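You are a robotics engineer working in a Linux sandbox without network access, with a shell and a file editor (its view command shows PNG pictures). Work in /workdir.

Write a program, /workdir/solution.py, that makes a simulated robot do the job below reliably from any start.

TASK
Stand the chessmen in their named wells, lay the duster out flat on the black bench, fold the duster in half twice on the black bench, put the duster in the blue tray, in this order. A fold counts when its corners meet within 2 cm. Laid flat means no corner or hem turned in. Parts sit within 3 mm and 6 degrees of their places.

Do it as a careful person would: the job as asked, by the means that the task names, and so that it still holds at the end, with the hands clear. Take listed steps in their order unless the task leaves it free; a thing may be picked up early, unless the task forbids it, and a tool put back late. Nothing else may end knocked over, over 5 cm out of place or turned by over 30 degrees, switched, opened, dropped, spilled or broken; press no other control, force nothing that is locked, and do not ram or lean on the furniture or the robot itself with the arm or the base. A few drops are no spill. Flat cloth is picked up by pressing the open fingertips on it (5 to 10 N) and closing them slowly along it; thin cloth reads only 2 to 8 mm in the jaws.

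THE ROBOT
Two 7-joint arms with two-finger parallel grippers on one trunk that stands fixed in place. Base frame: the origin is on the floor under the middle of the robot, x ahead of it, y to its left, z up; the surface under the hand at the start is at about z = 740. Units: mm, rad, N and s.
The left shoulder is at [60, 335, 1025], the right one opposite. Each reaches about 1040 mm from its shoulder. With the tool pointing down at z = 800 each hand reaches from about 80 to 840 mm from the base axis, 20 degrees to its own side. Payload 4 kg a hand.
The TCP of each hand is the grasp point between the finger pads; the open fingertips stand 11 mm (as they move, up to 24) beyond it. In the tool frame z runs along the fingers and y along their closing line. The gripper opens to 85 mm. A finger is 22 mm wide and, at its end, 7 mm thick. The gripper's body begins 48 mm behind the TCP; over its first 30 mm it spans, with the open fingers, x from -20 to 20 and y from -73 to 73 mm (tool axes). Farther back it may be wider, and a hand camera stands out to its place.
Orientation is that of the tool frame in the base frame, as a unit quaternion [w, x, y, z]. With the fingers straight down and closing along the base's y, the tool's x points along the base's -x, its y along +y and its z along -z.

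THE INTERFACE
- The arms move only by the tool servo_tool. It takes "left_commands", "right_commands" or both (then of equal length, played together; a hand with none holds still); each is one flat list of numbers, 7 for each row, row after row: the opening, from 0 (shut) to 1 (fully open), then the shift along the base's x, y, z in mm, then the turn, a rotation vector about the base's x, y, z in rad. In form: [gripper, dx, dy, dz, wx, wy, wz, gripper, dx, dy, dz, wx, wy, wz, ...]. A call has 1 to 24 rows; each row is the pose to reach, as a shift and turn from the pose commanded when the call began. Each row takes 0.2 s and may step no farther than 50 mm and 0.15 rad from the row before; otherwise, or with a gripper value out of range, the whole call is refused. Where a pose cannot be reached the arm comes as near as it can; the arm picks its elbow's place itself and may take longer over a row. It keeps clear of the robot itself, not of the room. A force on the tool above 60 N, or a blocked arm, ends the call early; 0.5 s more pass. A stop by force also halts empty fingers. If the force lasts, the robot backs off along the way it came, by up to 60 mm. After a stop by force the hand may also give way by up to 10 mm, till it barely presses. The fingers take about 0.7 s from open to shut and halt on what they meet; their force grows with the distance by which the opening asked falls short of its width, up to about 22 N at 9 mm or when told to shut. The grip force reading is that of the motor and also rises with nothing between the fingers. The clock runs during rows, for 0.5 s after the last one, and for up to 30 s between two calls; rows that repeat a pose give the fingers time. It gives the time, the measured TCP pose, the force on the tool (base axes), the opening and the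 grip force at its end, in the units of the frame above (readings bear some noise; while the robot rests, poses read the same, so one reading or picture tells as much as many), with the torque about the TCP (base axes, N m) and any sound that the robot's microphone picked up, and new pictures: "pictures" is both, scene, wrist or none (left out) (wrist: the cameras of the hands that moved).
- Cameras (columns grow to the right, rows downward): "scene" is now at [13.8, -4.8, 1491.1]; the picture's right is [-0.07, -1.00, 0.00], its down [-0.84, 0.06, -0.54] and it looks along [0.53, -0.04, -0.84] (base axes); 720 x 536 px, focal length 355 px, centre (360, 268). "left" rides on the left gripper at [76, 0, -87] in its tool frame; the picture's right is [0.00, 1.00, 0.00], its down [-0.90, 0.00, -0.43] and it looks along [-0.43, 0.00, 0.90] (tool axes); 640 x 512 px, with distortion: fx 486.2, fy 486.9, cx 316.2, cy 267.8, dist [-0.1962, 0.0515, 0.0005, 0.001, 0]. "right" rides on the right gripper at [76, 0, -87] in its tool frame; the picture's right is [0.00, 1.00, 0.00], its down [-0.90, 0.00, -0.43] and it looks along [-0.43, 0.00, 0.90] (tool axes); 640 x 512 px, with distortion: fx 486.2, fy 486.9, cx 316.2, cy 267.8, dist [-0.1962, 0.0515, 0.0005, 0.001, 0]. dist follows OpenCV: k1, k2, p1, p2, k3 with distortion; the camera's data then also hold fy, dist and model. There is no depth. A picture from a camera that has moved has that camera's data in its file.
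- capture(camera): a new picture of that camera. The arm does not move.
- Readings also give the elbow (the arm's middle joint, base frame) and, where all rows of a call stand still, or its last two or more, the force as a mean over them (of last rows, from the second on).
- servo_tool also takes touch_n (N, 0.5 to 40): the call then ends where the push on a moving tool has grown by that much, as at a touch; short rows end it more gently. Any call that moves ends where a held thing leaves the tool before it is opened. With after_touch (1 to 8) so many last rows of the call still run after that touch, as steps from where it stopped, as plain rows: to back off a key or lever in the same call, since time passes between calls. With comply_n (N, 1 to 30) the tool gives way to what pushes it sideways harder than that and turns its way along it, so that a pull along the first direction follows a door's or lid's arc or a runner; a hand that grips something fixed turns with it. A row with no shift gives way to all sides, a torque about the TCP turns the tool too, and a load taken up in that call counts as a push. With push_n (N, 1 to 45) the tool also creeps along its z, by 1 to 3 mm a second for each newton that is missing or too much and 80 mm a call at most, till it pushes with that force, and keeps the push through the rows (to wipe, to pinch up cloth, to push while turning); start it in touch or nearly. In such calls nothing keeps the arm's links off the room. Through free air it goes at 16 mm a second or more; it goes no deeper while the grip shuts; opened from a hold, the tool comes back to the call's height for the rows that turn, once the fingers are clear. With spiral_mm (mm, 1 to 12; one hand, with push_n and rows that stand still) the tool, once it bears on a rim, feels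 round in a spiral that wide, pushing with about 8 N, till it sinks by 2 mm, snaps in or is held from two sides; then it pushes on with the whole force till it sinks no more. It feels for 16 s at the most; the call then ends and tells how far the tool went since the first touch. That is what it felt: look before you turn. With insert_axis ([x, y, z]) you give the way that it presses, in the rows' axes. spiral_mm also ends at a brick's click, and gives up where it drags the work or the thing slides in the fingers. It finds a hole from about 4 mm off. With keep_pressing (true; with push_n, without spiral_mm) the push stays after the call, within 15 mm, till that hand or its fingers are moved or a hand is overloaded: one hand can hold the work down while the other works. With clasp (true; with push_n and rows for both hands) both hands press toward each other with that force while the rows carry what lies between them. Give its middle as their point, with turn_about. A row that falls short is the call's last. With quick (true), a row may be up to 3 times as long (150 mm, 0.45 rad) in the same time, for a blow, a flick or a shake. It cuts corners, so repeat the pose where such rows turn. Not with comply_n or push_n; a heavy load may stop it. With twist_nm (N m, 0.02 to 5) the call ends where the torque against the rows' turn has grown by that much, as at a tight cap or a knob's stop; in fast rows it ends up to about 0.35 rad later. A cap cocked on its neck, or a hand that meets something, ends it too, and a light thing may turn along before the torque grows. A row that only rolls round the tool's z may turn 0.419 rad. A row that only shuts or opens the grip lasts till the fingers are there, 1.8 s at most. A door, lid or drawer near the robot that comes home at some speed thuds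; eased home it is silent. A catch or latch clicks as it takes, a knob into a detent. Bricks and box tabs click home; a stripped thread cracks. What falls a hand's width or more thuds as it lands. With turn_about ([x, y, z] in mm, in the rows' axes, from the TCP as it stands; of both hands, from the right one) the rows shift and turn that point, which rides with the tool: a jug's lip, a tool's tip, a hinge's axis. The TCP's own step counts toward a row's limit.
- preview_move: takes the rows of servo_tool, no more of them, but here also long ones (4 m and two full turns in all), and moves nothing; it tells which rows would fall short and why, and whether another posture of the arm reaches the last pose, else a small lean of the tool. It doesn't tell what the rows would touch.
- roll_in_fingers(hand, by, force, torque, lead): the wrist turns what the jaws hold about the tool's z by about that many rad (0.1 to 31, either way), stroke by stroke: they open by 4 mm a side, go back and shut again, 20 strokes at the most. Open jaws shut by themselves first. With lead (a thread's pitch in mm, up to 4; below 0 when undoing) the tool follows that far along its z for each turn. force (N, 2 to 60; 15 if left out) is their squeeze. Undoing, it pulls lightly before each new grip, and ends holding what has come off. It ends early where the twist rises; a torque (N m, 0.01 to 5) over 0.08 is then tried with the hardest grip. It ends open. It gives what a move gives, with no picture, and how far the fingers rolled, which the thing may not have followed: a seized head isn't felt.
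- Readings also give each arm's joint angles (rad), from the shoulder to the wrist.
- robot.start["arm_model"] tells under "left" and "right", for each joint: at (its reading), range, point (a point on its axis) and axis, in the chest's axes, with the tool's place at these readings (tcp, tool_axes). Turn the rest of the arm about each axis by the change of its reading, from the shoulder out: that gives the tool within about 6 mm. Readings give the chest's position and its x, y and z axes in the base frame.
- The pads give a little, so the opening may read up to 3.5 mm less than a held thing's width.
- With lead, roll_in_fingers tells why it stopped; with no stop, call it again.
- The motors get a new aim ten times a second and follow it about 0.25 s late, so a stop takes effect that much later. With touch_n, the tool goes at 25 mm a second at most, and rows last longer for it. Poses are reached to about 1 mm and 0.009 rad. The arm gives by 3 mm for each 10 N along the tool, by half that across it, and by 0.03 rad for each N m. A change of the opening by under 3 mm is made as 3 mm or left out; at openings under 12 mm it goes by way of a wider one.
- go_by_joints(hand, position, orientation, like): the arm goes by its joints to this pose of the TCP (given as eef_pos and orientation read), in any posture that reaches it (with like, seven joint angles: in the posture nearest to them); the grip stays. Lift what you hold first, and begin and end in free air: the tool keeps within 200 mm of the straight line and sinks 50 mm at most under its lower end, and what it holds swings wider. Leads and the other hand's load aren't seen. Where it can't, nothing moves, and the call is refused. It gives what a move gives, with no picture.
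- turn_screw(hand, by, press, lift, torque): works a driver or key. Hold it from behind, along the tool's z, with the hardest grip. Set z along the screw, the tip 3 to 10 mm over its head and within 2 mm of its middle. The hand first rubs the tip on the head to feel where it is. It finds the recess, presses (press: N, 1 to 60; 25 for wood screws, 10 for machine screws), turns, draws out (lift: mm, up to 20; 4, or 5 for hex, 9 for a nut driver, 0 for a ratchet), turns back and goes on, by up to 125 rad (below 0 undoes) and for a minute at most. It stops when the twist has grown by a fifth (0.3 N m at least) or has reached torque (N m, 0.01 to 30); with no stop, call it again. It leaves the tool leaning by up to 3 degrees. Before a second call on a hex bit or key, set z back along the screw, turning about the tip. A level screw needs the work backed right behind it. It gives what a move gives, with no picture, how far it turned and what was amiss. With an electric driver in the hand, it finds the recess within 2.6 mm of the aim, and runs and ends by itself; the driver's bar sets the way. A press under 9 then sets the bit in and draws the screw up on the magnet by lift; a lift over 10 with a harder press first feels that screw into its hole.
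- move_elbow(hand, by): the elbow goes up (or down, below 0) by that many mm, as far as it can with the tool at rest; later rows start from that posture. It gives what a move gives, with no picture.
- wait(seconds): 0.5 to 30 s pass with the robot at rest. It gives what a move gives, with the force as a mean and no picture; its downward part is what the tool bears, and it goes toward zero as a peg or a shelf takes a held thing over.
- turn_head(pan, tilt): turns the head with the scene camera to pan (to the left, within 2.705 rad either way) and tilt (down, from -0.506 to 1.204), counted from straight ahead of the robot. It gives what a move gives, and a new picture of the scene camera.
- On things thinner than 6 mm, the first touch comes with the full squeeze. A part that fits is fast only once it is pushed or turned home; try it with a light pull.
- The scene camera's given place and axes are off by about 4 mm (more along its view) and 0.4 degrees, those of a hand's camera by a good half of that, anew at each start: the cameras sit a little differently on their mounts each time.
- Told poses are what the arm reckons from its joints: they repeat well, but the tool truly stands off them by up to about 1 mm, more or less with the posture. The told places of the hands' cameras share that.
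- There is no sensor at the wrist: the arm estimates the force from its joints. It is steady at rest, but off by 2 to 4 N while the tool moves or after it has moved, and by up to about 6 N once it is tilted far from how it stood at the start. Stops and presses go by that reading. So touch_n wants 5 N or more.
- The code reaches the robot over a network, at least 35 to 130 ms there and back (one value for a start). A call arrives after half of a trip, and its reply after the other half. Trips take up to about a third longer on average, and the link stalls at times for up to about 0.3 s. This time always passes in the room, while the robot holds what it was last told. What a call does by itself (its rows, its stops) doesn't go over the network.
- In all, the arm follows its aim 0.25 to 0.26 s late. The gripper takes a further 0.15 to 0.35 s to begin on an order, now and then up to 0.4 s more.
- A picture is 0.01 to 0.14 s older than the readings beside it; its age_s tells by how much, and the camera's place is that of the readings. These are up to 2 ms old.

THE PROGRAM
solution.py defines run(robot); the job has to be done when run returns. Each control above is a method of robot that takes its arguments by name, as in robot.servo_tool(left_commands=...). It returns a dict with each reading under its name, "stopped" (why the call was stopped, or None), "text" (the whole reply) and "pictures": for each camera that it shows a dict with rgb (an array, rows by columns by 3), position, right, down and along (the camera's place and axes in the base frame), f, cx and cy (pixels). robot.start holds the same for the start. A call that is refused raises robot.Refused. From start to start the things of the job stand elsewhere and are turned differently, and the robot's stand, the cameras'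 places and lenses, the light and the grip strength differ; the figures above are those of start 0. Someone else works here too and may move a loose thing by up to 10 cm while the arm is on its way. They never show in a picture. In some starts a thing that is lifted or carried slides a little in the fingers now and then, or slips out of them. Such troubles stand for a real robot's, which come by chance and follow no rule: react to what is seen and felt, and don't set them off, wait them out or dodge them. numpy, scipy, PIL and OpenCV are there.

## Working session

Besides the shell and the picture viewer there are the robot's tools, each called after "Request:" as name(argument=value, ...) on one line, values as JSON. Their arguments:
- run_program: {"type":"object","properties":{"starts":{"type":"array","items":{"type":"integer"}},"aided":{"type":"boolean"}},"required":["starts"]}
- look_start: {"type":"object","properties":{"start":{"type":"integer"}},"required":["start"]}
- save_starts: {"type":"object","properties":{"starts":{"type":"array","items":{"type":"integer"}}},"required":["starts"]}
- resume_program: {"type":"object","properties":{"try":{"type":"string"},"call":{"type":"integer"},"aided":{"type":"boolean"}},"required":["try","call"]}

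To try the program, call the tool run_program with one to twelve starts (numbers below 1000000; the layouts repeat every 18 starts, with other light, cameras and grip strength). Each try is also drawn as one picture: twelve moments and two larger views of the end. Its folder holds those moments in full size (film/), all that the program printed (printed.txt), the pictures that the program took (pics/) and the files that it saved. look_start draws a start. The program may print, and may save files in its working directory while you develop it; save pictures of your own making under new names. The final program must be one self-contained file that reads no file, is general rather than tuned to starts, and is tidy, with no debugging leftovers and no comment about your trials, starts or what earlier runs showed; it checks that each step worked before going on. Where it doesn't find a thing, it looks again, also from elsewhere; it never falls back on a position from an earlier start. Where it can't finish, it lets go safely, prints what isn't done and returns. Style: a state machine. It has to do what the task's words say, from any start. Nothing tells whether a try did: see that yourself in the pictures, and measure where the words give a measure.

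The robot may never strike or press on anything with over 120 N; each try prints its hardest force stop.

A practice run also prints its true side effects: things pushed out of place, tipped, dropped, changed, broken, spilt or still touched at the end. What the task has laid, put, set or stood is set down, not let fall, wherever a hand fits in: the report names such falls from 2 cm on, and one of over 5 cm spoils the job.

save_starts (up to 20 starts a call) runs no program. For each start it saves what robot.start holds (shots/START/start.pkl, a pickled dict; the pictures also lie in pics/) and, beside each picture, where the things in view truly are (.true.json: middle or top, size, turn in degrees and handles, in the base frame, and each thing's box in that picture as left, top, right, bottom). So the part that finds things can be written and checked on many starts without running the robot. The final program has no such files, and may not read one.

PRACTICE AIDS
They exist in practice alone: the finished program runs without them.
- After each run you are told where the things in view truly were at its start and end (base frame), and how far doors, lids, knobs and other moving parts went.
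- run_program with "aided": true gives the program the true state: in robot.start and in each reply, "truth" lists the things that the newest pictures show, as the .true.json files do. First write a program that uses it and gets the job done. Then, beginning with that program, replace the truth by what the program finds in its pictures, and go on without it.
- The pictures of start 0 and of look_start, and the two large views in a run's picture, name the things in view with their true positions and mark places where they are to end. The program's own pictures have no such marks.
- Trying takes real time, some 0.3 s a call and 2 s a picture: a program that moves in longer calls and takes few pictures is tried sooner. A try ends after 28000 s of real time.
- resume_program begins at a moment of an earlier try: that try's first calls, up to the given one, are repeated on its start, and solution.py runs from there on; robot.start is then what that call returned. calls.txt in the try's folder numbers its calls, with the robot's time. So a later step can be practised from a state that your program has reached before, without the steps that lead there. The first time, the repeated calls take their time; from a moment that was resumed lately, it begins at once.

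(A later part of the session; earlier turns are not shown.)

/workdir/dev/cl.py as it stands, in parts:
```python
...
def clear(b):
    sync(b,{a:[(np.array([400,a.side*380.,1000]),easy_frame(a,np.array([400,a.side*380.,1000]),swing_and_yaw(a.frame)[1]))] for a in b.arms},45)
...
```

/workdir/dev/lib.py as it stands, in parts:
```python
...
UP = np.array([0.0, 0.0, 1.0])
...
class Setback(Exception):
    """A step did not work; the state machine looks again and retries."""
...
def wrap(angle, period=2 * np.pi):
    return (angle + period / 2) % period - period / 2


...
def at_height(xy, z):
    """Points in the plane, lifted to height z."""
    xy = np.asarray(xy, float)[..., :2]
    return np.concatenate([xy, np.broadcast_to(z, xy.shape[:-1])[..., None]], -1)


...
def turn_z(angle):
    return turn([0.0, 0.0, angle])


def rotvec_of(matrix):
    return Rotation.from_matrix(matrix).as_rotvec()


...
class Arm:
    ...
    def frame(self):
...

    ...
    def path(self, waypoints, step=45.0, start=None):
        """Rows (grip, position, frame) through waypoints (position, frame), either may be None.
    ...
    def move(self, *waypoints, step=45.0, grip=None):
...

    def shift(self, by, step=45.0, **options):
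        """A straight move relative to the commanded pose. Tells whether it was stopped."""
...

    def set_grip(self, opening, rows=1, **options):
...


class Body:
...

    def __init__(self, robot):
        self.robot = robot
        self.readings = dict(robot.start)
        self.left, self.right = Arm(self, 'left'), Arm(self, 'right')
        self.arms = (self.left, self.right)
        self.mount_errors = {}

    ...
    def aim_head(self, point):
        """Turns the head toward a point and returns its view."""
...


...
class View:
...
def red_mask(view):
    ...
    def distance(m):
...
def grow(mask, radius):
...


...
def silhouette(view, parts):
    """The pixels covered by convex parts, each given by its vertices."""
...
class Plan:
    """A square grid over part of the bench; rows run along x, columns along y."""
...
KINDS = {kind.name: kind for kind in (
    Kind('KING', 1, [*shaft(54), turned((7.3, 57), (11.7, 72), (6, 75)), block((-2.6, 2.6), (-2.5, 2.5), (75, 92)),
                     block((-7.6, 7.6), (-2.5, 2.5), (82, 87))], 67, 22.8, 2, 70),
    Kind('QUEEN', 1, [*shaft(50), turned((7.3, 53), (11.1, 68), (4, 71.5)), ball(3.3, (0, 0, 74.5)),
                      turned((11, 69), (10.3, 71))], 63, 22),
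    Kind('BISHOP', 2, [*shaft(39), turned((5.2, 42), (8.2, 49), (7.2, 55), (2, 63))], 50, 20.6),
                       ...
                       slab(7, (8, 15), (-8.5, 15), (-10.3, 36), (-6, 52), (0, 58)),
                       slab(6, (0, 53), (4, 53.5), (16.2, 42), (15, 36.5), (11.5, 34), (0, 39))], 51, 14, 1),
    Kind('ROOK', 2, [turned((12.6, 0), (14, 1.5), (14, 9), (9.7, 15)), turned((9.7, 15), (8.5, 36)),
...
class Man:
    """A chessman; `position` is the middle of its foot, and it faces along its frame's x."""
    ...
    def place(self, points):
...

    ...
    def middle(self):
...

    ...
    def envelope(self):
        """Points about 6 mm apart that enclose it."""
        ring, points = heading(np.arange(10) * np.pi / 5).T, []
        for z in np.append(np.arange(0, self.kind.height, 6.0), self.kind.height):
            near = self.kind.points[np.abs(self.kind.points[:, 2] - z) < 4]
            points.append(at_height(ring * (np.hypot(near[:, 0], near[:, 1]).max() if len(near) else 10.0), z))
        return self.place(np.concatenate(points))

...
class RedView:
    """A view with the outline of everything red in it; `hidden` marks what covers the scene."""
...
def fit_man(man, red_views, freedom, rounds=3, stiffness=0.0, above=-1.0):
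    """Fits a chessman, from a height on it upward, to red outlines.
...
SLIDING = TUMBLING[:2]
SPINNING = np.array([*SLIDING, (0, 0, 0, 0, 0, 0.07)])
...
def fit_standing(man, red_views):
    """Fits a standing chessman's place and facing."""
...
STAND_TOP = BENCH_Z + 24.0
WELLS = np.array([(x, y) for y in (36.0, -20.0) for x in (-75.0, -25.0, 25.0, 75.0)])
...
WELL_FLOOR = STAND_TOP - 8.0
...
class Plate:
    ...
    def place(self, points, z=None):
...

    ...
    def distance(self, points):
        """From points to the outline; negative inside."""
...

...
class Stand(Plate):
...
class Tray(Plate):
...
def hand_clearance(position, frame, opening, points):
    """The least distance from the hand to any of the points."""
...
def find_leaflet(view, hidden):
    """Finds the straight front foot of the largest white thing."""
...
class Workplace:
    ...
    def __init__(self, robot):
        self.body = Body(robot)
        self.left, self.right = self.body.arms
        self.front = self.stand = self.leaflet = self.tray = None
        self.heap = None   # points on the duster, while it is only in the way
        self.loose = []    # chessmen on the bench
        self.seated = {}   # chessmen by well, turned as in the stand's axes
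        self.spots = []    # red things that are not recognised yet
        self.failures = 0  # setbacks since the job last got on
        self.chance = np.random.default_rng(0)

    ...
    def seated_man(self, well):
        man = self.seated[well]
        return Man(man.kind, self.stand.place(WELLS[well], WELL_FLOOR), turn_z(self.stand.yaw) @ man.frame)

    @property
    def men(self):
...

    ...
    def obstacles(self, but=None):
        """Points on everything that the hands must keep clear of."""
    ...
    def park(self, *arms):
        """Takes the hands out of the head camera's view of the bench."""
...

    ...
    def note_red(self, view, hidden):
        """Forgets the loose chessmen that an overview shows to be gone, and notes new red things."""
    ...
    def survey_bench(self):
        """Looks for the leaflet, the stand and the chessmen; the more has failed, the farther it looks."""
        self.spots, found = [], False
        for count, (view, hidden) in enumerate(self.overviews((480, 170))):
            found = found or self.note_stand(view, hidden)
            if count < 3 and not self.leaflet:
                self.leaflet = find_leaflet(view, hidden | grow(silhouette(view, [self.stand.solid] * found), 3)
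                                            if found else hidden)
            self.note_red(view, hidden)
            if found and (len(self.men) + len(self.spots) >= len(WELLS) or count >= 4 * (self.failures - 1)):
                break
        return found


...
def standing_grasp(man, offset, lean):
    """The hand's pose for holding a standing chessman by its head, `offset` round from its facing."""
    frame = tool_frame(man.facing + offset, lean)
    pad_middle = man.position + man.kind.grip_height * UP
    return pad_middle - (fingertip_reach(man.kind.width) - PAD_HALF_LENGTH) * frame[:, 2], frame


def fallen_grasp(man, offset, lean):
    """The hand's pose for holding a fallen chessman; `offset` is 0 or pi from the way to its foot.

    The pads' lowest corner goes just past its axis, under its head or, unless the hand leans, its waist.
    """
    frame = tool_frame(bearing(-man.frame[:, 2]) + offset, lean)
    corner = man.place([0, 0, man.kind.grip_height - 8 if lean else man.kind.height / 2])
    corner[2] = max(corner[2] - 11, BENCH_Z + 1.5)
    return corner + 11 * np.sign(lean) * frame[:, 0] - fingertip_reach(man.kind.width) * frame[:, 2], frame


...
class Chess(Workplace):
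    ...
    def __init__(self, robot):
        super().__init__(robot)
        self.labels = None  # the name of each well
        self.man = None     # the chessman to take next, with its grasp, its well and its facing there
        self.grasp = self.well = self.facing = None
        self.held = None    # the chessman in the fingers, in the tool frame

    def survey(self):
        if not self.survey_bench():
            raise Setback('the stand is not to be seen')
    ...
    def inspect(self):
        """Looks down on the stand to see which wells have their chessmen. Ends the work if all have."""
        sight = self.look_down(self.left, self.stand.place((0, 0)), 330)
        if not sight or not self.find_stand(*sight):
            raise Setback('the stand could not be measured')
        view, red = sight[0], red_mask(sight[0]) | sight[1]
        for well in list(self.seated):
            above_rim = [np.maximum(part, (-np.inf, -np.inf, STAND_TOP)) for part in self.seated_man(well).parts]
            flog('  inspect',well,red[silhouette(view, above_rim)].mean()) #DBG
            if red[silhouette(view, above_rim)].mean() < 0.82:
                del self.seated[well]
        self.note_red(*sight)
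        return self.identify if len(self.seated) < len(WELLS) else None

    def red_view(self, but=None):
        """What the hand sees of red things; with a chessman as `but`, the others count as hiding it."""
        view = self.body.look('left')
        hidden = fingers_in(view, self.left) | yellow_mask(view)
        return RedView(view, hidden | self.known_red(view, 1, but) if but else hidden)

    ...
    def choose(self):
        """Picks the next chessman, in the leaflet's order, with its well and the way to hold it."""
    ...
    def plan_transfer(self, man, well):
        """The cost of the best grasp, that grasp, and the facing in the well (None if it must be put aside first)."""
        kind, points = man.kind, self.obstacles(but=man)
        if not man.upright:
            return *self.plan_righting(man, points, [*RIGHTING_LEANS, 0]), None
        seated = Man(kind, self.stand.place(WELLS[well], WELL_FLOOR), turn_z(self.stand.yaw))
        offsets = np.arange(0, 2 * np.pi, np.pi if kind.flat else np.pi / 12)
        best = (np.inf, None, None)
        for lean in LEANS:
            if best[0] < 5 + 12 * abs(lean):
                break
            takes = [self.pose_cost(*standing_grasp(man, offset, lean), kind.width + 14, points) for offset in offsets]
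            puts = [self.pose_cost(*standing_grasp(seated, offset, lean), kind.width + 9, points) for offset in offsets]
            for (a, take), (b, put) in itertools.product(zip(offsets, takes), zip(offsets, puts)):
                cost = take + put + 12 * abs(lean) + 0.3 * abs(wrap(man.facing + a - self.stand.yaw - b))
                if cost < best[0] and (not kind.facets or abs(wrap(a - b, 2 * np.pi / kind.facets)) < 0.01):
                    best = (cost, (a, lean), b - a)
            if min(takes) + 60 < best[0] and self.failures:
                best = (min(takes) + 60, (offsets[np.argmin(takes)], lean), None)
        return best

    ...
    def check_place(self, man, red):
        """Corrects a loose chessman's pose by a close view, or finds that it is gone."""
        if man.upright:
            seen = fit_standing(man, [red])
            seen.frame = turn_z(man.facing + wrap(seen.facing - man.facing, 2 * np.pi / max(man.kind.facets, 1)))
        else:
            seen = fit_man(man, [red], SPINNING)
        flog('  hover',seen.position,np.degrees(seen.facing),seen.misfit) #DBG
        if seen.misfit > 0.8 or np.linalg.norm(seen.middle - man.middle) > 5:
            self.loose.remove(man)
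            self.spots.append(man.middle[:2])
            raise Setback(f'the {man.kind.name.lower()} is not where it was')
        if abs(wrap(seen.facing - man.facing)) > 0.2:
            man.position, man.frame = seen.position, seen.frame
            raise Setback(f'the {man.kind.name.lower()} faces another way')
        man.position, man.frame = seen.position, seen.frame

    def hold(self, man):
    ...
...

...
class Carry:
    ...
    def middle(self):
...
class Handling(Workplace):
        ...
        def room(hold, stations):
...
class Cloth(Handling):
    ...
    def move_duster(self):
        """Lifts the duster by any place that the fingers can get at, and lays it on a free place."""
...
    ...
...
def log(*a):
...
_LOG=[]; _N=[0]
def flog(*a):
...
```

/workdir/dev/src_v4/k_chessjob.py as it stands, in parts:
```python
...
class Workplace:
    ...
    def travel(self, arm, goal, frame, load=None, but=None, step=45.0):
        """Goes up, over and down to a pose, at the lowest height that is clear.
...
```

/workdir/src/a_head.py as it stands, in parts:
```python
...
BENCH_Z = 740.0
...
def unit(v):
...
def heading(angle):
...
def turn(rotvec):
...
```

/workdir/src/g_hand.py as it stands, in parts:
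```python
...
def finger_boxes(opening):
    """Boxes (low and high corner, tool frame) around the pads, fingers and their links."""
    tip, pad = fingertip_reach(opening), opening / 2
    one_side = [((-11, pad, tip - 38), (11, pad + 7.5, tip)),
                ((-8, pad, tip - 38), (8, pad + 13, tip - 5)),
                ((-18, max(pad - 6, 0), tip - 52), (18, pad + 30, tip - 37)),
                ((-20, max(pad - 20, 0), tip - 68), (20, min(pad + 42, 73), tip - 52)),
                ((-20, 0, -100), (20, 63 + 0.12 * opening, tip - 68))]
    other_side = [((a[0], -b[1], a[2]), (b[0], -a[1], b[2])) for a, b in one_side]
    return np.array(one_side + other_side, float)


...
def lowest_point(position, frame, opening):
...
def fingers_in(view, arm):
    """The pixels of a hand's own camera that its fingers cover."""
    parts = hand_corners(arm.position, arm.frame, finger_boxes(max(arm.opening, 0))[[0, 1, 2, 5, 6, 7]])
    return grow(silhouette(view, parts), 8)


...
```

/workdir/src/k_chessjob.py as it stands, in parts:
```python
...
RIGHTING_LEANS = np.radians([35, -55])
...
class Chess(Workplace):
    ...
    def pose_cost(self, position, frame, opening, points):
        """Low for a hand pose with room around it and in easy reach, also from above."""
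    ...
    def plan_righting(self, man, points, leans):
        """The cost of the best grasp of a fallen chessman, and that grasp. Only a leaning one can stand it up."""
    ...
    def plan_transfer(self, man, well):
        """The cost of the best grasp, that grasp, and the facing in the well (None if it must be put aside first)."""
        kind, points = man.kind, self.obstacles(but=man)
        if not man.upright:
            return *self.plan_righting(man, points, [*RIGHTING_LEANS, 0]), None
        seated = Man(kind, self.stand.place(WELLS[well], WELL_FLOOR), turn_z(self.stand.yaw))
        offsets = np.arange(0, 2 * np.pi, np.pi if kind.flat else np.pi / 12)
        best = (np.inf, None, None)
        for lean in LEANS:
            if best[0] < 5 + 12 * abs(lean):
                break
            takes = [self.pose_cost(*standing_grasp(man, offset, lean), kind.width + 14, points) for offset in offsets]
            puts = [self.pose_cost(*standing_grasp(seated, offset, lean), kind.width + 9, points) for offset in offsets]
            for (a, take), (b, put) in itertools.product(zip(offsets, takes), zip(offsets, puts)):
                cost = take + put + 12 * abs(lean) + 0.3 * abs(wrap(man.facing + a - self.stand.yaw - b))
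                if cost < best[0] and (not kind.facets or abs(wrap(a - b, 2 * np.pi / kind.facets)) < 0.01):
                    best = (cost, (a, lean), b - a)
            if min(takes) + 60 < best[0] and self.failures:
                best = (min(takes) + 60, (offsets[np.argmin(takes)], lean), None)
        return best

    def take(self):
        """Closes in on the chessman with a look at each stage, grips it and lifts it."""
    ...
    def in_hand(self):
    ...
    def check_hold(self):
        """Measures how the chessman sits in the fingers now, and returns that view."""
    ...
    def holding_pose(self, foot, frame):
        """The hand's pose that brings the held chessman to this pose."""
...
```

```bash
            flog('  down',miss,self.in_hand().position-self.stand.place(WELLS[self.well],WELL_FLOOR),arm.opening,self.body.readings['stopped']) #DBG
            if arm.opening < 4:
                raise Setback(f'the {kind.name.lower()} slipped from the fingers')
            if self.in_hand().position[2] < STAND_TOP - 5:
                return self.release
            arm.shift(45 * UP, step=15)
            view = self.check_hold().view
            self.find_stand(view, fingers_in(view, arm))
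        raise Setback(f'the {kind.name.lower()} does not go into its well')

    def open_and_rise(self):
        arm, kind = self.left, self.held.kind
        arm.set_grip(arm.opening + 11)
        self.held = None
        arm.shift((kind.height - kind.grip_height + 70) * UP, step=20)

    def release(self):
        """Lets go of the chessman and looks whether it stands in its well."""
        man = Man(self.held.kind, self.stand.place(WELLS[self.well], WELL_FLOOR), turn_z(self.stand.yaw + self.facing))
        self.open_and_rise()
        seen = fit_man(man, [self.red_view(but=man)], SLIDING, above=10)
        flog('  seated',seen.position-man.position,seen.misfit,'t',self.body.readings['t'],'rt',_time.time()-_T0) #DBG
        if seen.misfit < np.inf and (seen.misfit > 0.8 or np.linalg.norm(seen.position - man.position) > 3):
            raise Setback(f'the {man.kind.name.lower()} does not stand in its well')
        self.seated[self.well], self.failures = Man(man.kind, np.zeros(3), turn_z(self.facing)), 0
        return self.choose

    def put_aside(self):
        """Sets the held chessman on a free place: upright if the hand can, else lying so that it can be righted."""
        arm, man, points = self.left, self.in_hand(), self.obstacles()
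        places = Plan((self.front + 60, -150), (680, 560), 20.0).points.reshape(-1, 2)
        room = np.array([np.linalg.norm(points[:, :2] - place, axis=1).min() for place in places])
        places = places[np.argsort(np.linalg.norm(places - man.middle[:2], axis=1) + 6 * np.maximum(90 - room, 0))]
        upright = turn(np.cross(man.frame[:, 2], UP) * np.arccos(np.clip(man.frame[2, 2], -1, 1))
                       / max(np.hypot(*man.frame[:2, 2]), 1e-6)) @ man.frame
        standing = (upright @ self.held.frame.T)[2, 2] < -0.45
        for place, angle in itertools.product(places[:150:3], np.radians([0, 40, -40, 80, -80, 120, -120, 180])):
            goal = Man(man.kind, np.zeros(3), turn_z(angle) @ (upright if standing else man.frame))
            goal.position = at_height(place - goal.middle[:2], BENCH_Z - np.concatenate(goal.parts)[:, 2].min())
            position, frame = self.holding_pose(goal.position, goal.frame)
            if (self.pose_cost(position, frame, 44, points) < 5 and lowest_point(position, frame, 0) > BENCH_Z - 3
                    and (standing or self.plan_righting(goal, points, RIGHTING_LEANS)[0] < 26)):
                break
        else:
            raise Setback(f'there is no place for the {man.kind.name.lower()}')
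        flog('  aside',goal.position,standing,np.degrees(angle)) #DBG
        self.travel(arm, position + 20 * UP, frame, self.held.envelope, step=35)
        self.check_hold()
        position, frame = self.holding_pose(goal.position, goal.frame)
        arm.move((position + 12 * UP, frame), step=20)
        self.lower_man(20)
        self.loose.append(goal)
        return self.choose

    def lower_man(self, depth):
        self.left.shift(-depth * UP, step=4, touch_n=7)
        self.open_and_rise()
E
python3 - <<'E'
p='/workdir/src/m_clothjob.py'; s=open(p).read()
s=s.replace("self.front = self.lane = self.shape = None","self.lane = self.shape = None")
s=s.replace('''        self.park()
        for view in self.head_views((480, -250)):
            tray''','''        for view, _ in self.overviews((480, -250)):
            tray''')
s=s.replace("self.tray, self.front, arm.grip = tray, self.front or find_front_edge(view), FULL_OPENING","self.tray, arm.grip = tray, FULL_OPENING")
s=s.replace('''        self.park()
        for view in self.head_views((480, -40)):''','''        for view, _ in self.overviews((480, -40)):''')
s=s.replace('''        self.creases = []   # for each fold made so far, the side of the duster that its crease is on
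''','''        self.creases = []     # for each fold made so far, the side of the duster that its crease is on
        self.expected = None  # where the duster should be

    def find_duster(self):
        """Looks where the duster and the things around it are, and chooses a place to lay it out."""
        self.heap = None
        if self.failures or self.loose_places():
            self.survey_bench()
        self.measure_tray(TRAY_STANCES[1:2])
        self.choose_lane()
        self.expected = middle_of(self.spot_duster())
        return self.examine

    def examine(self):
        """Scans the duster and decides on the next step. Ends the work if it lies folded in the tray."""
        shape, folds = self.examine_at(self.expected), len(self.creases)
        if shape.untidiness(folds) > 1:
            self.creases = []
            return self.move_duster if self.tray.distance(shape.centre) < 0 else self.spread
        if folds < 2:
            return (self.first_fold, self.second_fold)[folds]
        self.measure_tray(TRAY_STANCES[1:2])
        flog('  tray margin',self.tray.distance(shape.outline).max()) #DBG
        return None if self.tray.distance(shape.outline).max() < -4 else self.put_in_tray

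    def laid(self, place):
        """Notes that a step went through, and goes on to look at its result."""
        self.expected, self.failures = place, 0
        return self.examine
''')
s=s.replace("                return goal\n","                return self.laid(goal)\n")
s=s.replace("            return self.move_duster()\n","            return self.move_duster\n")
s=s.replace("        return self.lane.centre\n","        return self.laid(self.lane.centre)\n")
s=s.replace("        return laying[-1][0] - 50 * travel\n","        return self.laid(laying[-1][0] - 50 * travel)\n")
s=s.replace("        return self.tray.centre\n","        return self.laid(self.tray.centre)\n")
s=s.replace("self.measure_tray(((0.9, 340), (2.4, 270), (3.9, 340), (5.4, 270)))","self.measure_tray(TRAY_STANCES)")
s=s.replace("UPRIGHT = np.zeros(3)\n","UPRIGHT = np.zeros(3)\nTRAY_STANCES = ((0.9, 340), (2.4, 300), (3.9, 340), (5.4, 270))\n")
open(p,'w').write(s)
E
cat > src/z_job.py <<'E'


# ---------------------------------------------------------------- the whole job

PATIENCE = 7  # setbacks in a row after which a part of the job is given up
MISREADINGS = (ValueError, IndexError, np.linalg.LinAlgError, cv2.error)


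class Job(Chess, Cloth):
    """The state machine. A state is a method that returns the next state, or None at the end of its part."""

    def prepare(self):
        """Finds the bench's edge and the things on it, and measures the tray."""
        self.park()
        self.front = find_front_edge(self.body.aim_head((480, -100, BENCH_Z)))
        self.survey_bench()
        self.calibrate_on_tray()

    def clear_stand(self):
        """Takes the duster out of the way if it lies against the stand or keeps a chessman from being taken."""
        found = self.survey_bench()
        if self.heap is None or self.failures > 1:
            self.heap = None
            shape = self.examine_at(middle_of(self.spot_duster()))
            near = [np.linalg.norm(shape.outline - place, axis=1).min() < 60 for place in self.loose_places()]
            hinders = self.failures > 3 and (any(near) or len(self.men) < len(WELLS))
            flog('clear?',found and self.stand.distance(shape.outline).min(),near) #DBG
            if not found or self.stand.distance(shape.outline).min() < 12 or hinders:
                self.move_duster()
                return self.clear_stand
            self.heap = shape.surface
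        return self.inspect if self.labels else self.calibrate

    def recover(self):
        """Sets down whatever the hands hold and raises them."""
        if self.held and self.left.opening < 4:
            self.held = None
        try:
            if self.held:
                self.put_aside()
            self.put_down()
        except Setback as setback:
            print(f'Letting go on the spot: {setback}.')
            self.let_go()
        for arm in self.body.arms:
            if arm.position[2] < BENCH_Z + 170:
                arm.shift((BENCH_Z + 175 - arm.position[2]) * UP, step=25)
            arm.straighten()

    def let_go(self):
        """Lowers each shut hand till it touches, and opens it."""
        for arm in self.body.arms:
            if arm.grip == 0 and arm.opening > 0.9:
                arm.shift((BENCH_Z + 5 - arm.fingertips[2]) * UP, step=5, touch_n=7)
                arm.set_grip(arm.opening + 20)
        self.held = None

    def work(self, first, most_states):
        """Runs the states from `first` on, and again after each setback. Tells whether they came to their end."""
        state, self.failures = first, 0
        for _ in range(most_states):
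            try:
                flog('STATE',state.__name__,'t',self.body.readings['t'],'rt',_time.time()-_T0) #DBG
                state = state()
            except (Setback, *MISREADINGS) as setback:
                print(f'Setback in {state.__name__}: {setback}.')
                setback_log(self,setback) #DBG
                state, self.failures = first, self.failures + 1
                with contextlib.suppress(Setback):
                    self.recover()
            if state is None or self.failures > PATIENCE:
                break
        with contextlib.suppress(Setback):
            self.recover()
        return state is None

    def run(self):
        chess_done = duster_done = False
        if self.work(self.prepare, 10):
            self.work(self.clear_stand, 150)
            duster_done = self.work(self.find_duster, 130)
            chess_done = self.work(self.survey, 50)
        with contextlib.suppress(Setback):
            self.park()
        if not chess_done:
            print(f'Not done: only {len(self.seated)} of the {len(WELLS)} chessmen are seen to stand in their wells.')
        if not duster_done:
            print('Not done: the duster does not lie in the tray, laid flat and folded twice.')
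        if chess_done and duster_done:
            print('Done.')


def run(robot):
    Job(robot).run()
E
sed -i 's/^import itertools$/import contextlib\nimport itertools/' src/a_head.py
python3 - <<'E'
p='/workdir/src/h_duster.py'; s=open(p).read()
s=s.replace('''    def corners(self):
        """The corners of the four''','''    @property
    def surface(self):
        sparse = self.mask[::6, ::6]
        return at_height(self.plan.points[::6, ::6][sparse], CLOTH_Z + self.height[::6, ::6][sparse])

    def corners(self):
        """The corners of the four''')
open(p,'w').write(s)
E
cat >> dev/dbg.py <<'E'
def setback_log(job,e):
    import traceback
    flog('SETBACK',repr(e),'t',job.body.readings['t'],'call',_TR and _TR[1])
    if not isinstance(e,Setback): traceback.print_exc(); flog(traceback.format_exc())
    for t in job.body.readings.get('truth') or []:
        if t['name'].startswith('red') and t.get('tilt'): flog('   true',t)
E
cat > dev/lint.py <<'E'
import ast,sys,builtins,re
src=open(sys.argv[1] if len(sys.argv)>1 else 'solution.py').read(); T=ast.parse(src)
defs=set(dir(builtins))
for n in ast.walk(T):
    if isinstance(n,(ast.FunctionDef,ast.ClassDef)): defs.add(n.name)
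    elif isinstance(n,ast.arg): defs.add(n.arg)
    elif isinstance(n,ast.Name) and isinstance(n.ctx,ast.Store): defs.add(n.id)
    elif isinstance(n,ast.alias): defs.add((n.asname or n.name).split('.')[0])
    elif isinstance(n,ast.ExceptHandler) and n.name: defs.add(n.name)
    elif isinstance(n,ast.Attribute) and isinstance(n.ctx,ast.Store): defs.add(n.attr)
used={n.id for n in ast.walk(T) if isinstance(n,ast.Name) and isinstance(n.ctx,ast.Load)}
attrs={n.attr for n in ast.walk(T) if isinstance(n,ast.Attribute) and isinstance(n.ctx,ast.Load)}
import numpy as np,cv2,scipy.ndimage as nd,itertools,contextlib
from scipy.spatial.transform import Rotation
known=set().union(*map(dir,(np,np.ndarray,np.linalg,cv2,nd,itertools,contextlib,Rotation,dict,list,str,np.random,np.random.Generator)))
print('undefined',sorted(used-defs)); print('attrs',sorted(attrs-defs-known))
top=[n.name for n in ast.walk(T) if isinstance(n,(ast.FunctionDef,ast.ClassDef))]+[t.id for n in T.body if isinstance(n,ast.Assign) for t in n.targets if isinstance(t,ast.Name)]
print('unused',[n for n in top if n not in used and n not in attrs and not n.startswith('__')])
E
dev/build.sh && python3 dev/lint.py dev/lib.py
```

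```text
undefined []
attrs ['Refused', 'format_exc', 'fun', 'print_exc', 'time']
unused ['brief', 'truth', 'crop', 'load_scan', 'sees']
```

```bash
cd /workdir && python3 - <<'E'
def sub(p,*pairs):
    s=open(p).read()
    for a,b in pairs:
        assert a in s,(p,a)
        s=s.replace(a,b)
    open(p,'w').write(s)
sub('src/j_workplace.py',
('''        self.heap = None   # points on the duster, while it is only in the way
        self.loose = []    # chessmen on the bench
        self.seated = {}   # chessmen by well, turned as in the stand's axes
        self.spots = []    # red things that are not recognised yet
        self.failures = 0  # setbacks since the job last got on
''','''        self.labels = None   # the name of each well
        self.seated = set()  # the wells that have their chessmen
        self.loose = []      # the other chessmen
        self.spots = []      # red things that are not recognised yet
        self.heap = None     # points on the duster, while it is only in the way
        self.failures = 0    # setbacks since the job last got on
'''),
('''        man = self.seated[well]
        return Man(man.kind, self.stand.place(WELLS[well], WELL_FLOOR), turn_z(self.stand.yaw) @ man.frame)
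''','''        return Man(KINDS[self.labels[well]], self.stand.place(WELLS[well], WELL_FLOOR), turn_z(self.stand.yaw))
'''),
('''                self.leaflet = find_leaflet(view, hidden | grow(silhouette(view, [self.stand.solid] * found), 3)
                                            if found else hidden)
''','''                self.leaflet = find_leaflet(view, hidden | grow(silhouette(view, [self.stand.solid] if found else []), 3))
'''))
sub('src/k_chessjob.py',
("    pad_middle = man.position + man.kind.grip_height * UP\n","    pad_middle = man.place([0, 0, man.kind.grip_height])\n"),
("return corner + 11 * np.sign(lean)","return corner - 11 * np.sign(lean)"),
('''        self.labels = None  # the name of each well
        self.man = None     # the chessman to take next, with its grasp, its well and its facing there
        self.grasp = self.well = self.facing = None
        self.held = None    # the chessman in the fingers, in the tool frame
''','''        self.man = self.grasp = None    # the chessman to take next, and how
        self.well = self.facing = None  # where it goes, and how it is turned there
        self.held = None                # the chessman in the fingers, in the tool frame
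'''),
('''        view, red = sight[0], red_mask(sight[0]) | sight[1]
        for well in list(self.seated):
            above_rim = [np.maximum(part, (-np.inf, -np.inf, STAND_TOP)) for part in self.seated_man(well).parts]
            flog('  inspect',well,red[silhouette(view, above_rim)].mean()) #DBG
            if red[silhouette(view, above_rim)].mean() < 0.82:
                del self.seated[well]
        self.note_red(*sight)
''','''        red, expected, self.seated = RedView(*sight), self.seated, set()
        for well in range(len(WELLS)):
            man = self.seated_man(well)
            outline = silhouette(red.view, [np.maximum(part, (-np.inf, -np.inf, STAND_TOP)) for part in man.parts])
            flog('  inspect',well,(red.mask | ~red.clear)[outline].mean(),red.clear[outline].mean()) #DBG
            if (red.mask | ~red.clear)[outline].mean() > 0.82 and (well in expected or self.stands_in(well, red)):
                self.seated.add(well)
        self.note_red(*sight)
'''),
('''    def red_view(self, but=None):''','''    def stands_in(self, well, red):
        man = self.seated_man(well)
        seen = fit_man(man, [red], SLIDING, above=10)
        flog('  in well',well,seen.position-man.position,seen.misfit,'t',self.body.readings['t'],'rt',_time.time()-_T0) #DBG
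        return seen.misfit < 0.7 and np.linalg.norm(seen.position - man.position) < 2.5

    def red_view(self, but=None):'''),
("        seated = Man(kind, self.stand.place(WELLS[well], WELL_FLOOR), turn_z(self.stand.yaw))\n","        seated = self.seated_man(well)\n"),
('''        if man.upright:
            seen = fit_standing(man, [red])
            seen.frame = turn_z(man.facing + wrap(seen.facing - man.facing, 2 * np.pi / max(man.kind.facets, 1)))
        else:
            seen = fit_man(man, [red], SPINNING)
''','''        seen = fit_standing(man, [red]) if man.upright else fit_man(man, [red], SPINNING)
'''),
('''        if abs(wrap(seen.facing - man.facing)) > 0.2:
            man.position, man.frame = seen.position, seen.frame
            raise Setback(f'the {man.kind.name.lower()} faces another way')
        man.position, man.frame = seen.position, seen.frame
''','''        turned_by = np.linalg.norm(rotvec_of(seen.frame @ man.frame.T))
        man.position, man.frame = seen.position, seen.frame
        if turned_by > 0.25:
            raise Setback(f'the {man.kind.name.lower()} faces another way')
'''),
("arm.set_grip(arm.opening + 11)","arm.set_grip(arm.opening + 9)"),
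('''        man = Man(self.held.kind, self.stand.place(WELLS[self.well], WELL_FLOOR), turn_z(self.stand.yaw + self.facing))
        self.open_and_rise()
        seen = fit_man(man, [self.red_view(but=man)], SLIDING, above=10)
        flog('  seated',seen.position-man.position,seen.misfit,'t',self.body.readings['t'],'rt',_time.time()-_T0) #DBG
        if seen.misfit < np.inf and (seen.misfit > 0.8 or np.linalg.norm(seen.position - man.position) > 3):
            raise Setback(f'the {man.kind.name.lower()} does not stand in its well')
        self.seated[self.well], self.failures = Man(man.kind, np.zeros(3), turn_z(self.facing)), 0
        return self.choose
''','''        man = self.seated_man(self.well)
        self.open_and_rise()
        if not self.stands_in(self.well, self.red_view(but=man)):
            raise Setback(f'the {man.kind.name.lower()} is not seen to stand in its well')
        self.seated.add(self.well)
        self.failures = 0
        return self.choose
'''),
('''        places = places[np.argsort(np.linalg.norm(places - man.middle[:2], axis=1) + 6 * np.maximum(90 - room, 0))]
''','''        order = np.argsort(np.linalg.norm(places - man.middle[:2], axis=1) + 6 * np.maximum(90 - room, 0))
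        places = places[order[room[order] > 58]]
'''),
('''        self.lower_man(20)
        self.loose.append(goal)
        return self.choose

    def lower_man(self, depth):
        self.left.shift(-depth * UP, step=4, touch_n=7)
        self.open_and_rise()
''','''        arm.shift(-20 * UP, step=4, touch_n=7)
        self.open_and_rise()
        self.loose.append(goal)
        return self.choose
'''))
sub('src/z_job.py',
('''    def prepare(self):''','''    def __init__(self, robot):
        super().__init__(robot)
        self.clearings = 0

    def prepare(self):'''),
('''            if not found or self.stand.distance(shape.outline).min() < 12 or hinders:
                self.move_duster()
                return self.clear_stand
            self.heap = shape.surface
''','''            if self.clearings < 3 and (not found or self.stand.distance(shape.outline).min() < 12 or hinders):
                self.move_duster()
                self.clearings += 1
                return self.clear_stand
            self.heap = shape.surface
        if not found:
            raise Setback('the stand is not to be seen')
'''),("self.work(self.find_duster, 130)","self.work(self.find_duster, 90)"))
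E
cat > dev/e_chess.py <<'E'
def run(robot):
    job=Job(robot)
    ok=job.work(job.prepare,10) and job.work(job.clear_stand,150)
    job.park(); job.body.aim_head((480,170,740))
    log('chess',ok,len(job.seated),'t',job.body.readings['t'],'rt',_time.time()-_T0)
E
dev/build.sh dev/e_chess.py && python3 dev/lint.py dev/lib.py
cat > dev/t_off.py <<'E'
import sys,time,pickle,glob,json; sys.path.insert(0,'dev')
import lib
from lib import *
lib._LOG.append(sys.stdout)
class Fake:
    class Refused(Exception): pass
    def __init__(s,n): s.start=pickle.load(open(f'shots/{n}/start.pkl','rb'))
def offline(n):
    job=Job(Fake(n)); g={}; men={}
    for f in glob.glob(f'shots/{n}/pics/*.true.json'):
        for t in json.load(open(f))['things']:
            g[t['name']]=t
            if t['name'].startswith('red'): men[tuple(np.round(t['centre'][:2]))]=t
    st=g['cream show stand']; job.stand=Stand(*st['centre'][:2],np.radians(st['yaw']))
    be=g['black bench']['top'] if 'black bench' in g else [610,80]
    job.tray=Tray(be[0]-170,be[1]-360,0); job.front=be[0]-390
    job.labels=['BISHOP','QUEEN','KING','BISHOP','ROOK','KNIGHT','KNIGHT','ROOK']
    job.loose=[Man(KINDS[t['name'].split()[1].upper()],at_height(t['centre'],740),turn_z(np.radians(t['yaw']))) for t in men.values()]
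    return job
if __name__=='__main__':
    for n in (13,16):
        job=offline(n); t0=time.time()
        while job.loose:
            job.choose(); job.loose.remove(job.man); job.seated.add(job.well)
        print(n,time.time()-t0)
E
python3 dev/t_off.py
```

```text
undefined []
attrs ['Refused', 'format_exc', 'fun', 'print_exc', 'time']
unused ['brief', 'truth', 'crop', 'load_scan', 'sees']
choose KING [475.0, 495.0, 740.0] well 2 [195.0, 0.0] -180.0 5.05 t 0.0
choose QUEEN [406.0, 294.0, 740.0] well 1 [90.0, 0.0] 60.0 5.01 t 0.0
choose BISHOP [320.0, 226.0, 740.0] well 0 [105.0, 0.0] 240.0 5.01 t 0.0
choose BISHOP [355.0, 356.0, 740.0] well 3 [75.0, 0.0] -60.0 5.04 t 0.0
choose KNIGHT [347.0, 292.0, 740.0] well 5 [180.0, 0.0] 0.0 12.66 t 0.0
choose ROOK [386.0, 226.0, 740.0] well 7 [0.0, 0.0] 90.0 5.05 t 0.0
choose ROOK [350.0, 404.0, 740.0] well 4 [60.0, 0.0] 90.0 6.13 t 0.0Traceback (most recent call last):
  File "/workdir/dev/t_off.py", line 24, in <module>
    job.choose(); job.loose.remove(job.man); job.seated.add(job.well)
    ~~~~~~~~~~^^
  File "/workdir/dev/lib.py", line 1593, in choose
    raise Setback('no chessman that is still wanted can be taken')
lib.Setback: no chessman that is still wanted can be taken
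```

```bash
cd /workdir && cat > dev/t.py <<'E'
from t_off import *
job=offline(13); job.loose=[]; job.stand=Stand(550,300,0.3)
def gaps(well,seated,offs=(0,)):
    job.seated=set(seated); pts=job.obstacles(); m=job.seated_man(well)
    return [round(max(hand_clearance(*standing_grasp(m,o,l),m.kind.width+9,pts) for o in offs),1) for l in np.radians([-40,-30,-20,-10,0,10,20,30,40])]
for h in (51,57,61):
    KINDS['KNIGHT'].grip_height=h
    print(h,'w6',gaps(6,(0,1,2,3)),gaps(6,(0,1,2,3),(np.pi,)),'\n   w5',gaps(5,(0,1,2,3,6)),gaps(5,(0,1,2,3,6),(np.pi,)))
for w,s in ((4,(0,1,2,3,5,6)),(7,(0,1,2,3,5,6)),(0,(1,2)),(3,(0,1,2)),(1,(2,))): print(w,gaps(w,s,np.arange(24)*np.pi/12))
E
cd dev && (cd .. && python3 dev/t.py)
```

```text
51 w6 [0.1, 0.0, 0.0, 0.0, 0.0, 0.0, 0.0, 0.0, 0.0] [0.0, 0.0, 0.0, 0.0, 0.0, 0.0, 0.0, 0.0, 0.1] 
   w5 [0.0, 0.0, 4.0, 4.0, 4.0, 4.0, 4.0, 4.0, 4.0] [4.0, 4.0, 4.0, 4.0, 4.0, 4.0, 4.0, 0.0, 0.0]
57 w6 [3.9, 1.6, 0.1, 0.0, 0.0, 0.0, 0.1, 1.6, 1.8] [1.8, 1.6, 0.1, 0.0, 0.0, 0.0, 0.1, 1.6, 3.9] 
   w5 [0.0, 0.0, 5.1, 5.0, 5.3, 5.0, 5.1, 5.5, 6.2] [6.2, 5.5, 5.1, 5.0, 5.3, 5.0, 5.1, 0.0, 0.0]
61 w6 [6.5, 4.9, 3.3, 2.4, 2.4, 2.4, 3.3, 4.9, 3.8] [3.8, 4.9, 3.3, 2.4, 2.4, 2.4, 3.3, 4.9, 6.5] 
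   w5 [0.0, 3.1, 8.0, 8.0, 8.4, 8.0, 8.0, 8.2, 8.8] [8.8, 8.2, 8.0, 8.0, 8.4, 8.0, 8.0, 3.1, 0.0]
4 [13.0, 13.5, 14.7, 13.5, 11.5, 13.5, 14.7, 13.5, 13.0]
7 [13.0, 13.5, 14.7, 13.5, 11.5, 13.5, 14.7, 13.5, 13.0]
0 [21.2, 20.7, 21.5, 22.3, 22.4, 22.3, 21.5, 20.7, 21.2]
3 [21.2, 20.7, 21.5, 22.3, 21.8, 22.3, 21.5, 20.7, 21.2]
1 [23.6, 24.9, 27.2, 28.6, 23.0, 28.6, 27.2, 24.9, 23.6]
```

```bash
cd /workdir && cat > dev/ed.py <<'E'
def sub(p,*pairs):
    s=open('/workdir/'+p).read()
    for a,b in pairs:
        assert s.count(a)>=1,(p,a)
        s=s.replace(a,b)
    open('/workdir/'+p,'w').write(s)
E
python3 - <<'E'
import sys; sys.path.insert(0,'dev')
from ed import sub
sub('src/g_hand.py',
('''                ((-18, max(pad - 6, 0), tip - 52), (18, pad + 30, tip - 37)),
                ((-20, max(pad - 20, 0), tip - 68), (20, min(pad + 42, 73), tip - 52)),
                ((-20, 0, -100), (20, 63 + 0.12 * opening, tip - 68))]
''','''                ((-18, max(pad - 6, 0), tip - 44), (18, pad + 24, tip - 37)),
                ((-18, max(pad - 6, 0), tip - 52), (18, pad + 32, tip - 44)),
                ((-20, max(pad - 20, 0), tip - 60), (20, min(pad + 36, 74), tip - 52)),
                ((-20, max(pad - 20, 0), tip - 68), (20, min(pad + 40, 74), tip - 60)),
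                ((-20, 0, tip - 78), (20, min(pad + 46, 74), tip - 68)),
                ((-20, 0, -100), (20, 63 + 0.12 * opening, tip - 78))]
'''),
("finger_boxes(max(arm.opening, 0))[[0, 1, 2, 5, 6, 7]]","finger_boxes(max(arm.opening, 0))[[0, 1, 2, 3, 8, 9, 10, 11]]"))
sub('src/e_chess.py',
('''        ring, points = heading(np.arange(10) * np.pi / 5).T, []
        for z in np.append(np.arange(0, self.kind.height, 6.0), self.kind.height):
            near = self.kind.points[np.abs(self.kind.points[:, 2] - z) < 4]
''','''        ring, round_up_to = heading(np.arange(10) * np.pi / 5).T, self.kind.ornament or self.kind.height
        points = [self.kind.points[self.kind.points[:, 2] > round_up_to + 6]]
        for z in np.arange(round_up_to + 1, 0, -6.0):
            near = self.kind.points[np.abs(self.kind.points[:, 2] - z) < 4]
'''),("(0, 39))], 51, 14, 1)","(0, 39))], 57, 14, 1)"))
sub('src/k_chessjob.py',
('''            if min(takes) + 60 < best[0] and self.failures:
''','''            if min(takes) + min(puts) + 60 < best[0]:
'''),("best = (min(takes) + 60, (offsets","best = (min(takes) + min(puts) + 60, (offsets"))
s=open('src/k_chessjob.py').read()
a=s.index('    def put_aside(self):')
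s=s[:a]+'''    def free_poses(self):
        """Poses in which the hand can set the held chessman on the bench: upright if possible, else as it is."""
        man, points = self.in_hand(), self.obstacles()
        places = Plan((self.front + 60, -150), (680, 560), 30.0).points.reshape(-1, 2)
        room = np.array([np.linalg.norm(points[:, :2] - place, axis=1).min() for place in places])
        order = np.argsort(np.linalg.norm(places - man.middle[:2], axis=1) + 6 * np.maximum(90 - room, 0))
        frame = turn(unit(np.cross(man.frame[:, 2], UP)) * np.arccos(np.clip(man.frame[2, 2], -1, 1))) @ man.frame
        if (frame @ self.held.frame.T)[2, 2] > -0.45:
            frame = man.frame
        for place, angle in itertools.product(places[order[room[order] > 58]][:90], np.radians([0, 45, -45, 90, -90, 180])):
            goal = Man(man.kind, np.zeros(3), turn_z(angle) @ frame)
            goal.position = at_height(place - goal.middle[:2], BENCH_Z - np.concatenate(goal.parts)[:, 2].min())
            pose = self.holding_pose(goal.position, goal.frame)
            if self.pose_cost(*pose, 44, points) < 6 and lowest_point(*pose, 0) > BENCH_Z - 3:
                yield goal

    def helps(self, man):
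        """Whether a chessman in this pose could next be stood in its well, or at least be righted."""
        if man.upright:
            return self.plan_transfer(man, self.well)[0] < 25
        return self.plan_righting(man, self.obstacles(), RIGHTING_LEANS)[0] < 26

    def put_aside(self):
        """Sets the held chessman on a free place, from where it is easier to take."""
        arm, goals = self.left, list(itertools.islice(self.free_poses(), 80))
        if not goals:
            raise Setback(f'there is no place for the {self.held.kind.name.lower()}')
        goal = next(filter(self.helps, goals[:20 if goals[0].upright else 80]), goals[0])
        flog('  aside',goal.position,goal.frame[:,2],np.degrees(goal.facing)) #DBG
        self.travel(arm, *self.holding_pose(goal.position + 20 * UP, goal.frame), self.held.envelope, step=35)
        self.check_hold()
        arm.move(self.holding_pose(goal.position + 12 * UP, goal.frame), step=20)
        arm.shift(-20 * UP, step=4, touch_n=7)
        self.open_and_rise()
        self.loose.append(goal)
        return self.choose
'''
open('src/k_chessjob.py','w').write(s)
E
dev/build.sh dev/e_chess.py; sed -i 's/for h in (51,57,61)/for h in (57,)/' dev/t.py; python3 dev/t.py
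python3 - <<'E'
s=open('/workdir/dev/t_off.py').read()
a=s.index("if __name__")
s=s[:a]+'''if __name__=='__main__':
    lib._LOG[0]=open('/dev/null','w')
    for n in range(18):
        job=offline(n); t0=time.time(); out=[]
        while job.loose:
            job.choose(); c=job.plan_transfer(job.man,job.well)[0]; job.loose.remove(job.man); job.seated.add(job.well)
            out.append(f'{job.man.kind.name[:2]}{job.well}:{c:.0f}/{np.degrees(job.grasp[1]):.0f}')
        print(n,*out,round(time.time()-t0,1))
'''
open('/workdir/dev/t_off.py','w').write(s)
E
python3 dev/t_off.py
```

```text
57 w6 [7.8, 6.3, 6.0, 6.0, 6.0, 6.0, 6.0, 6.3, 2.5] [2.5, 6.3, 6.0, 6.0, 6.0, 6.0, 6.0, 6.3, 7.8] 
   w5 [0.0, 2.6, 9.7, 9.6, 9.9, 9.6, 9.7, 9.5, 9.8] [9.8, 9.5, 9.7, 9.6, 9.9, 9.6, 9.7, 2.6, 0.0]
4 [15.9, 15.7, 15.6, 15.6, 15.2, 15.6, 15.6, 15.7, 15.9]
7 [15.9, 15.7, 15.6, 15.6, 15.2, 15.6, 15.6, 15.7, 15.9]
0 [21.2, 20.7, 21.5, 22.3, 22.0, 22.3, 21.5, 20.7, 21.2]
3 [21.2, 20.7, 21.5, 22.3, 22.1, 22.3, 21.5, 20.7, 21.2]
1 [23.7, 24.9, 27.0, 28.9, 24.4, 28.9, 27.0, 24.9, 23.7]
0 KI2:5/0 QU1:5/0 BI0:5/0 BI3:7/10 KN5:7/0 KN6:10/0 RO4:5/0 RO7:7/10 1.5
1 KI2:7/10 QU1:5/0 BI0:5/0 BI3:7/10 KN5:7/0 KN6:10/0 RO7:5/0 RO4:5/0 1.0
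2 KI2:5/0 QU1:5/0 BI0:5/0 BI3:7/10 KN5:7/0 KN6:10/0 RO4:5/0 RO7:5/0 1.1
3 KI2:7/10 QU1:5/0 BI0:5/0 BI3:7/10 KN5:7/0 KN6:9/0 RO4:5/0 RO7:5/0 1.3
4 KI2:5/0 QU1:5/0 BI0:5/0 BI3:7/10 KN5:7/0 KN6:9/0 RO4:5/0 RO7:5/0 1.1
5 KI2:5/0 QU1:5/0 BI0:5/0 BI3:5/0 KN5:7/0 KN6:10/0 RO4:5/0 RO7:5/0 0.9
6 KI2:5/0 QU1:5/0 BI0:5/0 BI3:7/10 KN5:7/0 KN6:12/10 RO4:5/0 RO7:5/0 1.2
7 KI2:5/0 QU1:5/0 BI0:5/0 BI3:5/0 KN5:7/0 KN6:10/0 RO7:5/0 RO4:5/0 1.0
8 KI2:5/0 QU1:5/0 BI0:5/0 BI3:5/0 KN5:7/0 KN6:10/0 RO7:5/0 RO4:5/0 1.0
9 KI2:5/0 QU1:5/0 BI0:5/0 BI3:5/0 KN5:7/0 KN6:10/0 RO4:5/0 RO7:5/0 1.0
10 KI2:5/0 QU1:5/0 BI0:5/0 BI3:5/0 KN5:7/0 KN6:13/10 RO4:5/0 RO7:5/0 1.1
11 KI2:5/0 QU1:5/0 BI0:5/0 BI3:5/0 KN5:7/0 KN6:10/0 RO4:5/0 RO7:5/0 1.1
12 KI2:5/0 QU1:5/0 BI0:5/0 BI3:5/0 KN5:7/0 KN6:10/0 RO4:5/0 RO7:5/0 0.8
13 KI2:5/0 QU1:5/0 BI0:5/0 BI3:5/0 KN5:7/0 KN6:10/0 RO4:5/0 RO7:5/0 0.8
14 KI2:5/0 QU1:5/0 BI0:5/0 BI3:7/10 KN5:7/0 KN6:10/0 RO4:5/0 RO7:7/10 1.2
15 KI2:5/0 QU1:5/0 BI0:5/0 BI3:5/0 KN5:7/0 KN6:10/0 RO7:5/0 RO4:5/0 0.8
16 KI2:5/0 QU1:5/0 BI0:5/0 BI3:5/0 KN5:7/0 KN6:10/0 RO7:5/0 RO4:5/0 0.8
17 KI2:7/10 QU1:5/0 BI0:5/0 BI3:5/0 KN5:7/0 KN6:10/0 RO4:5/0 RO7:5/0 0.9
```

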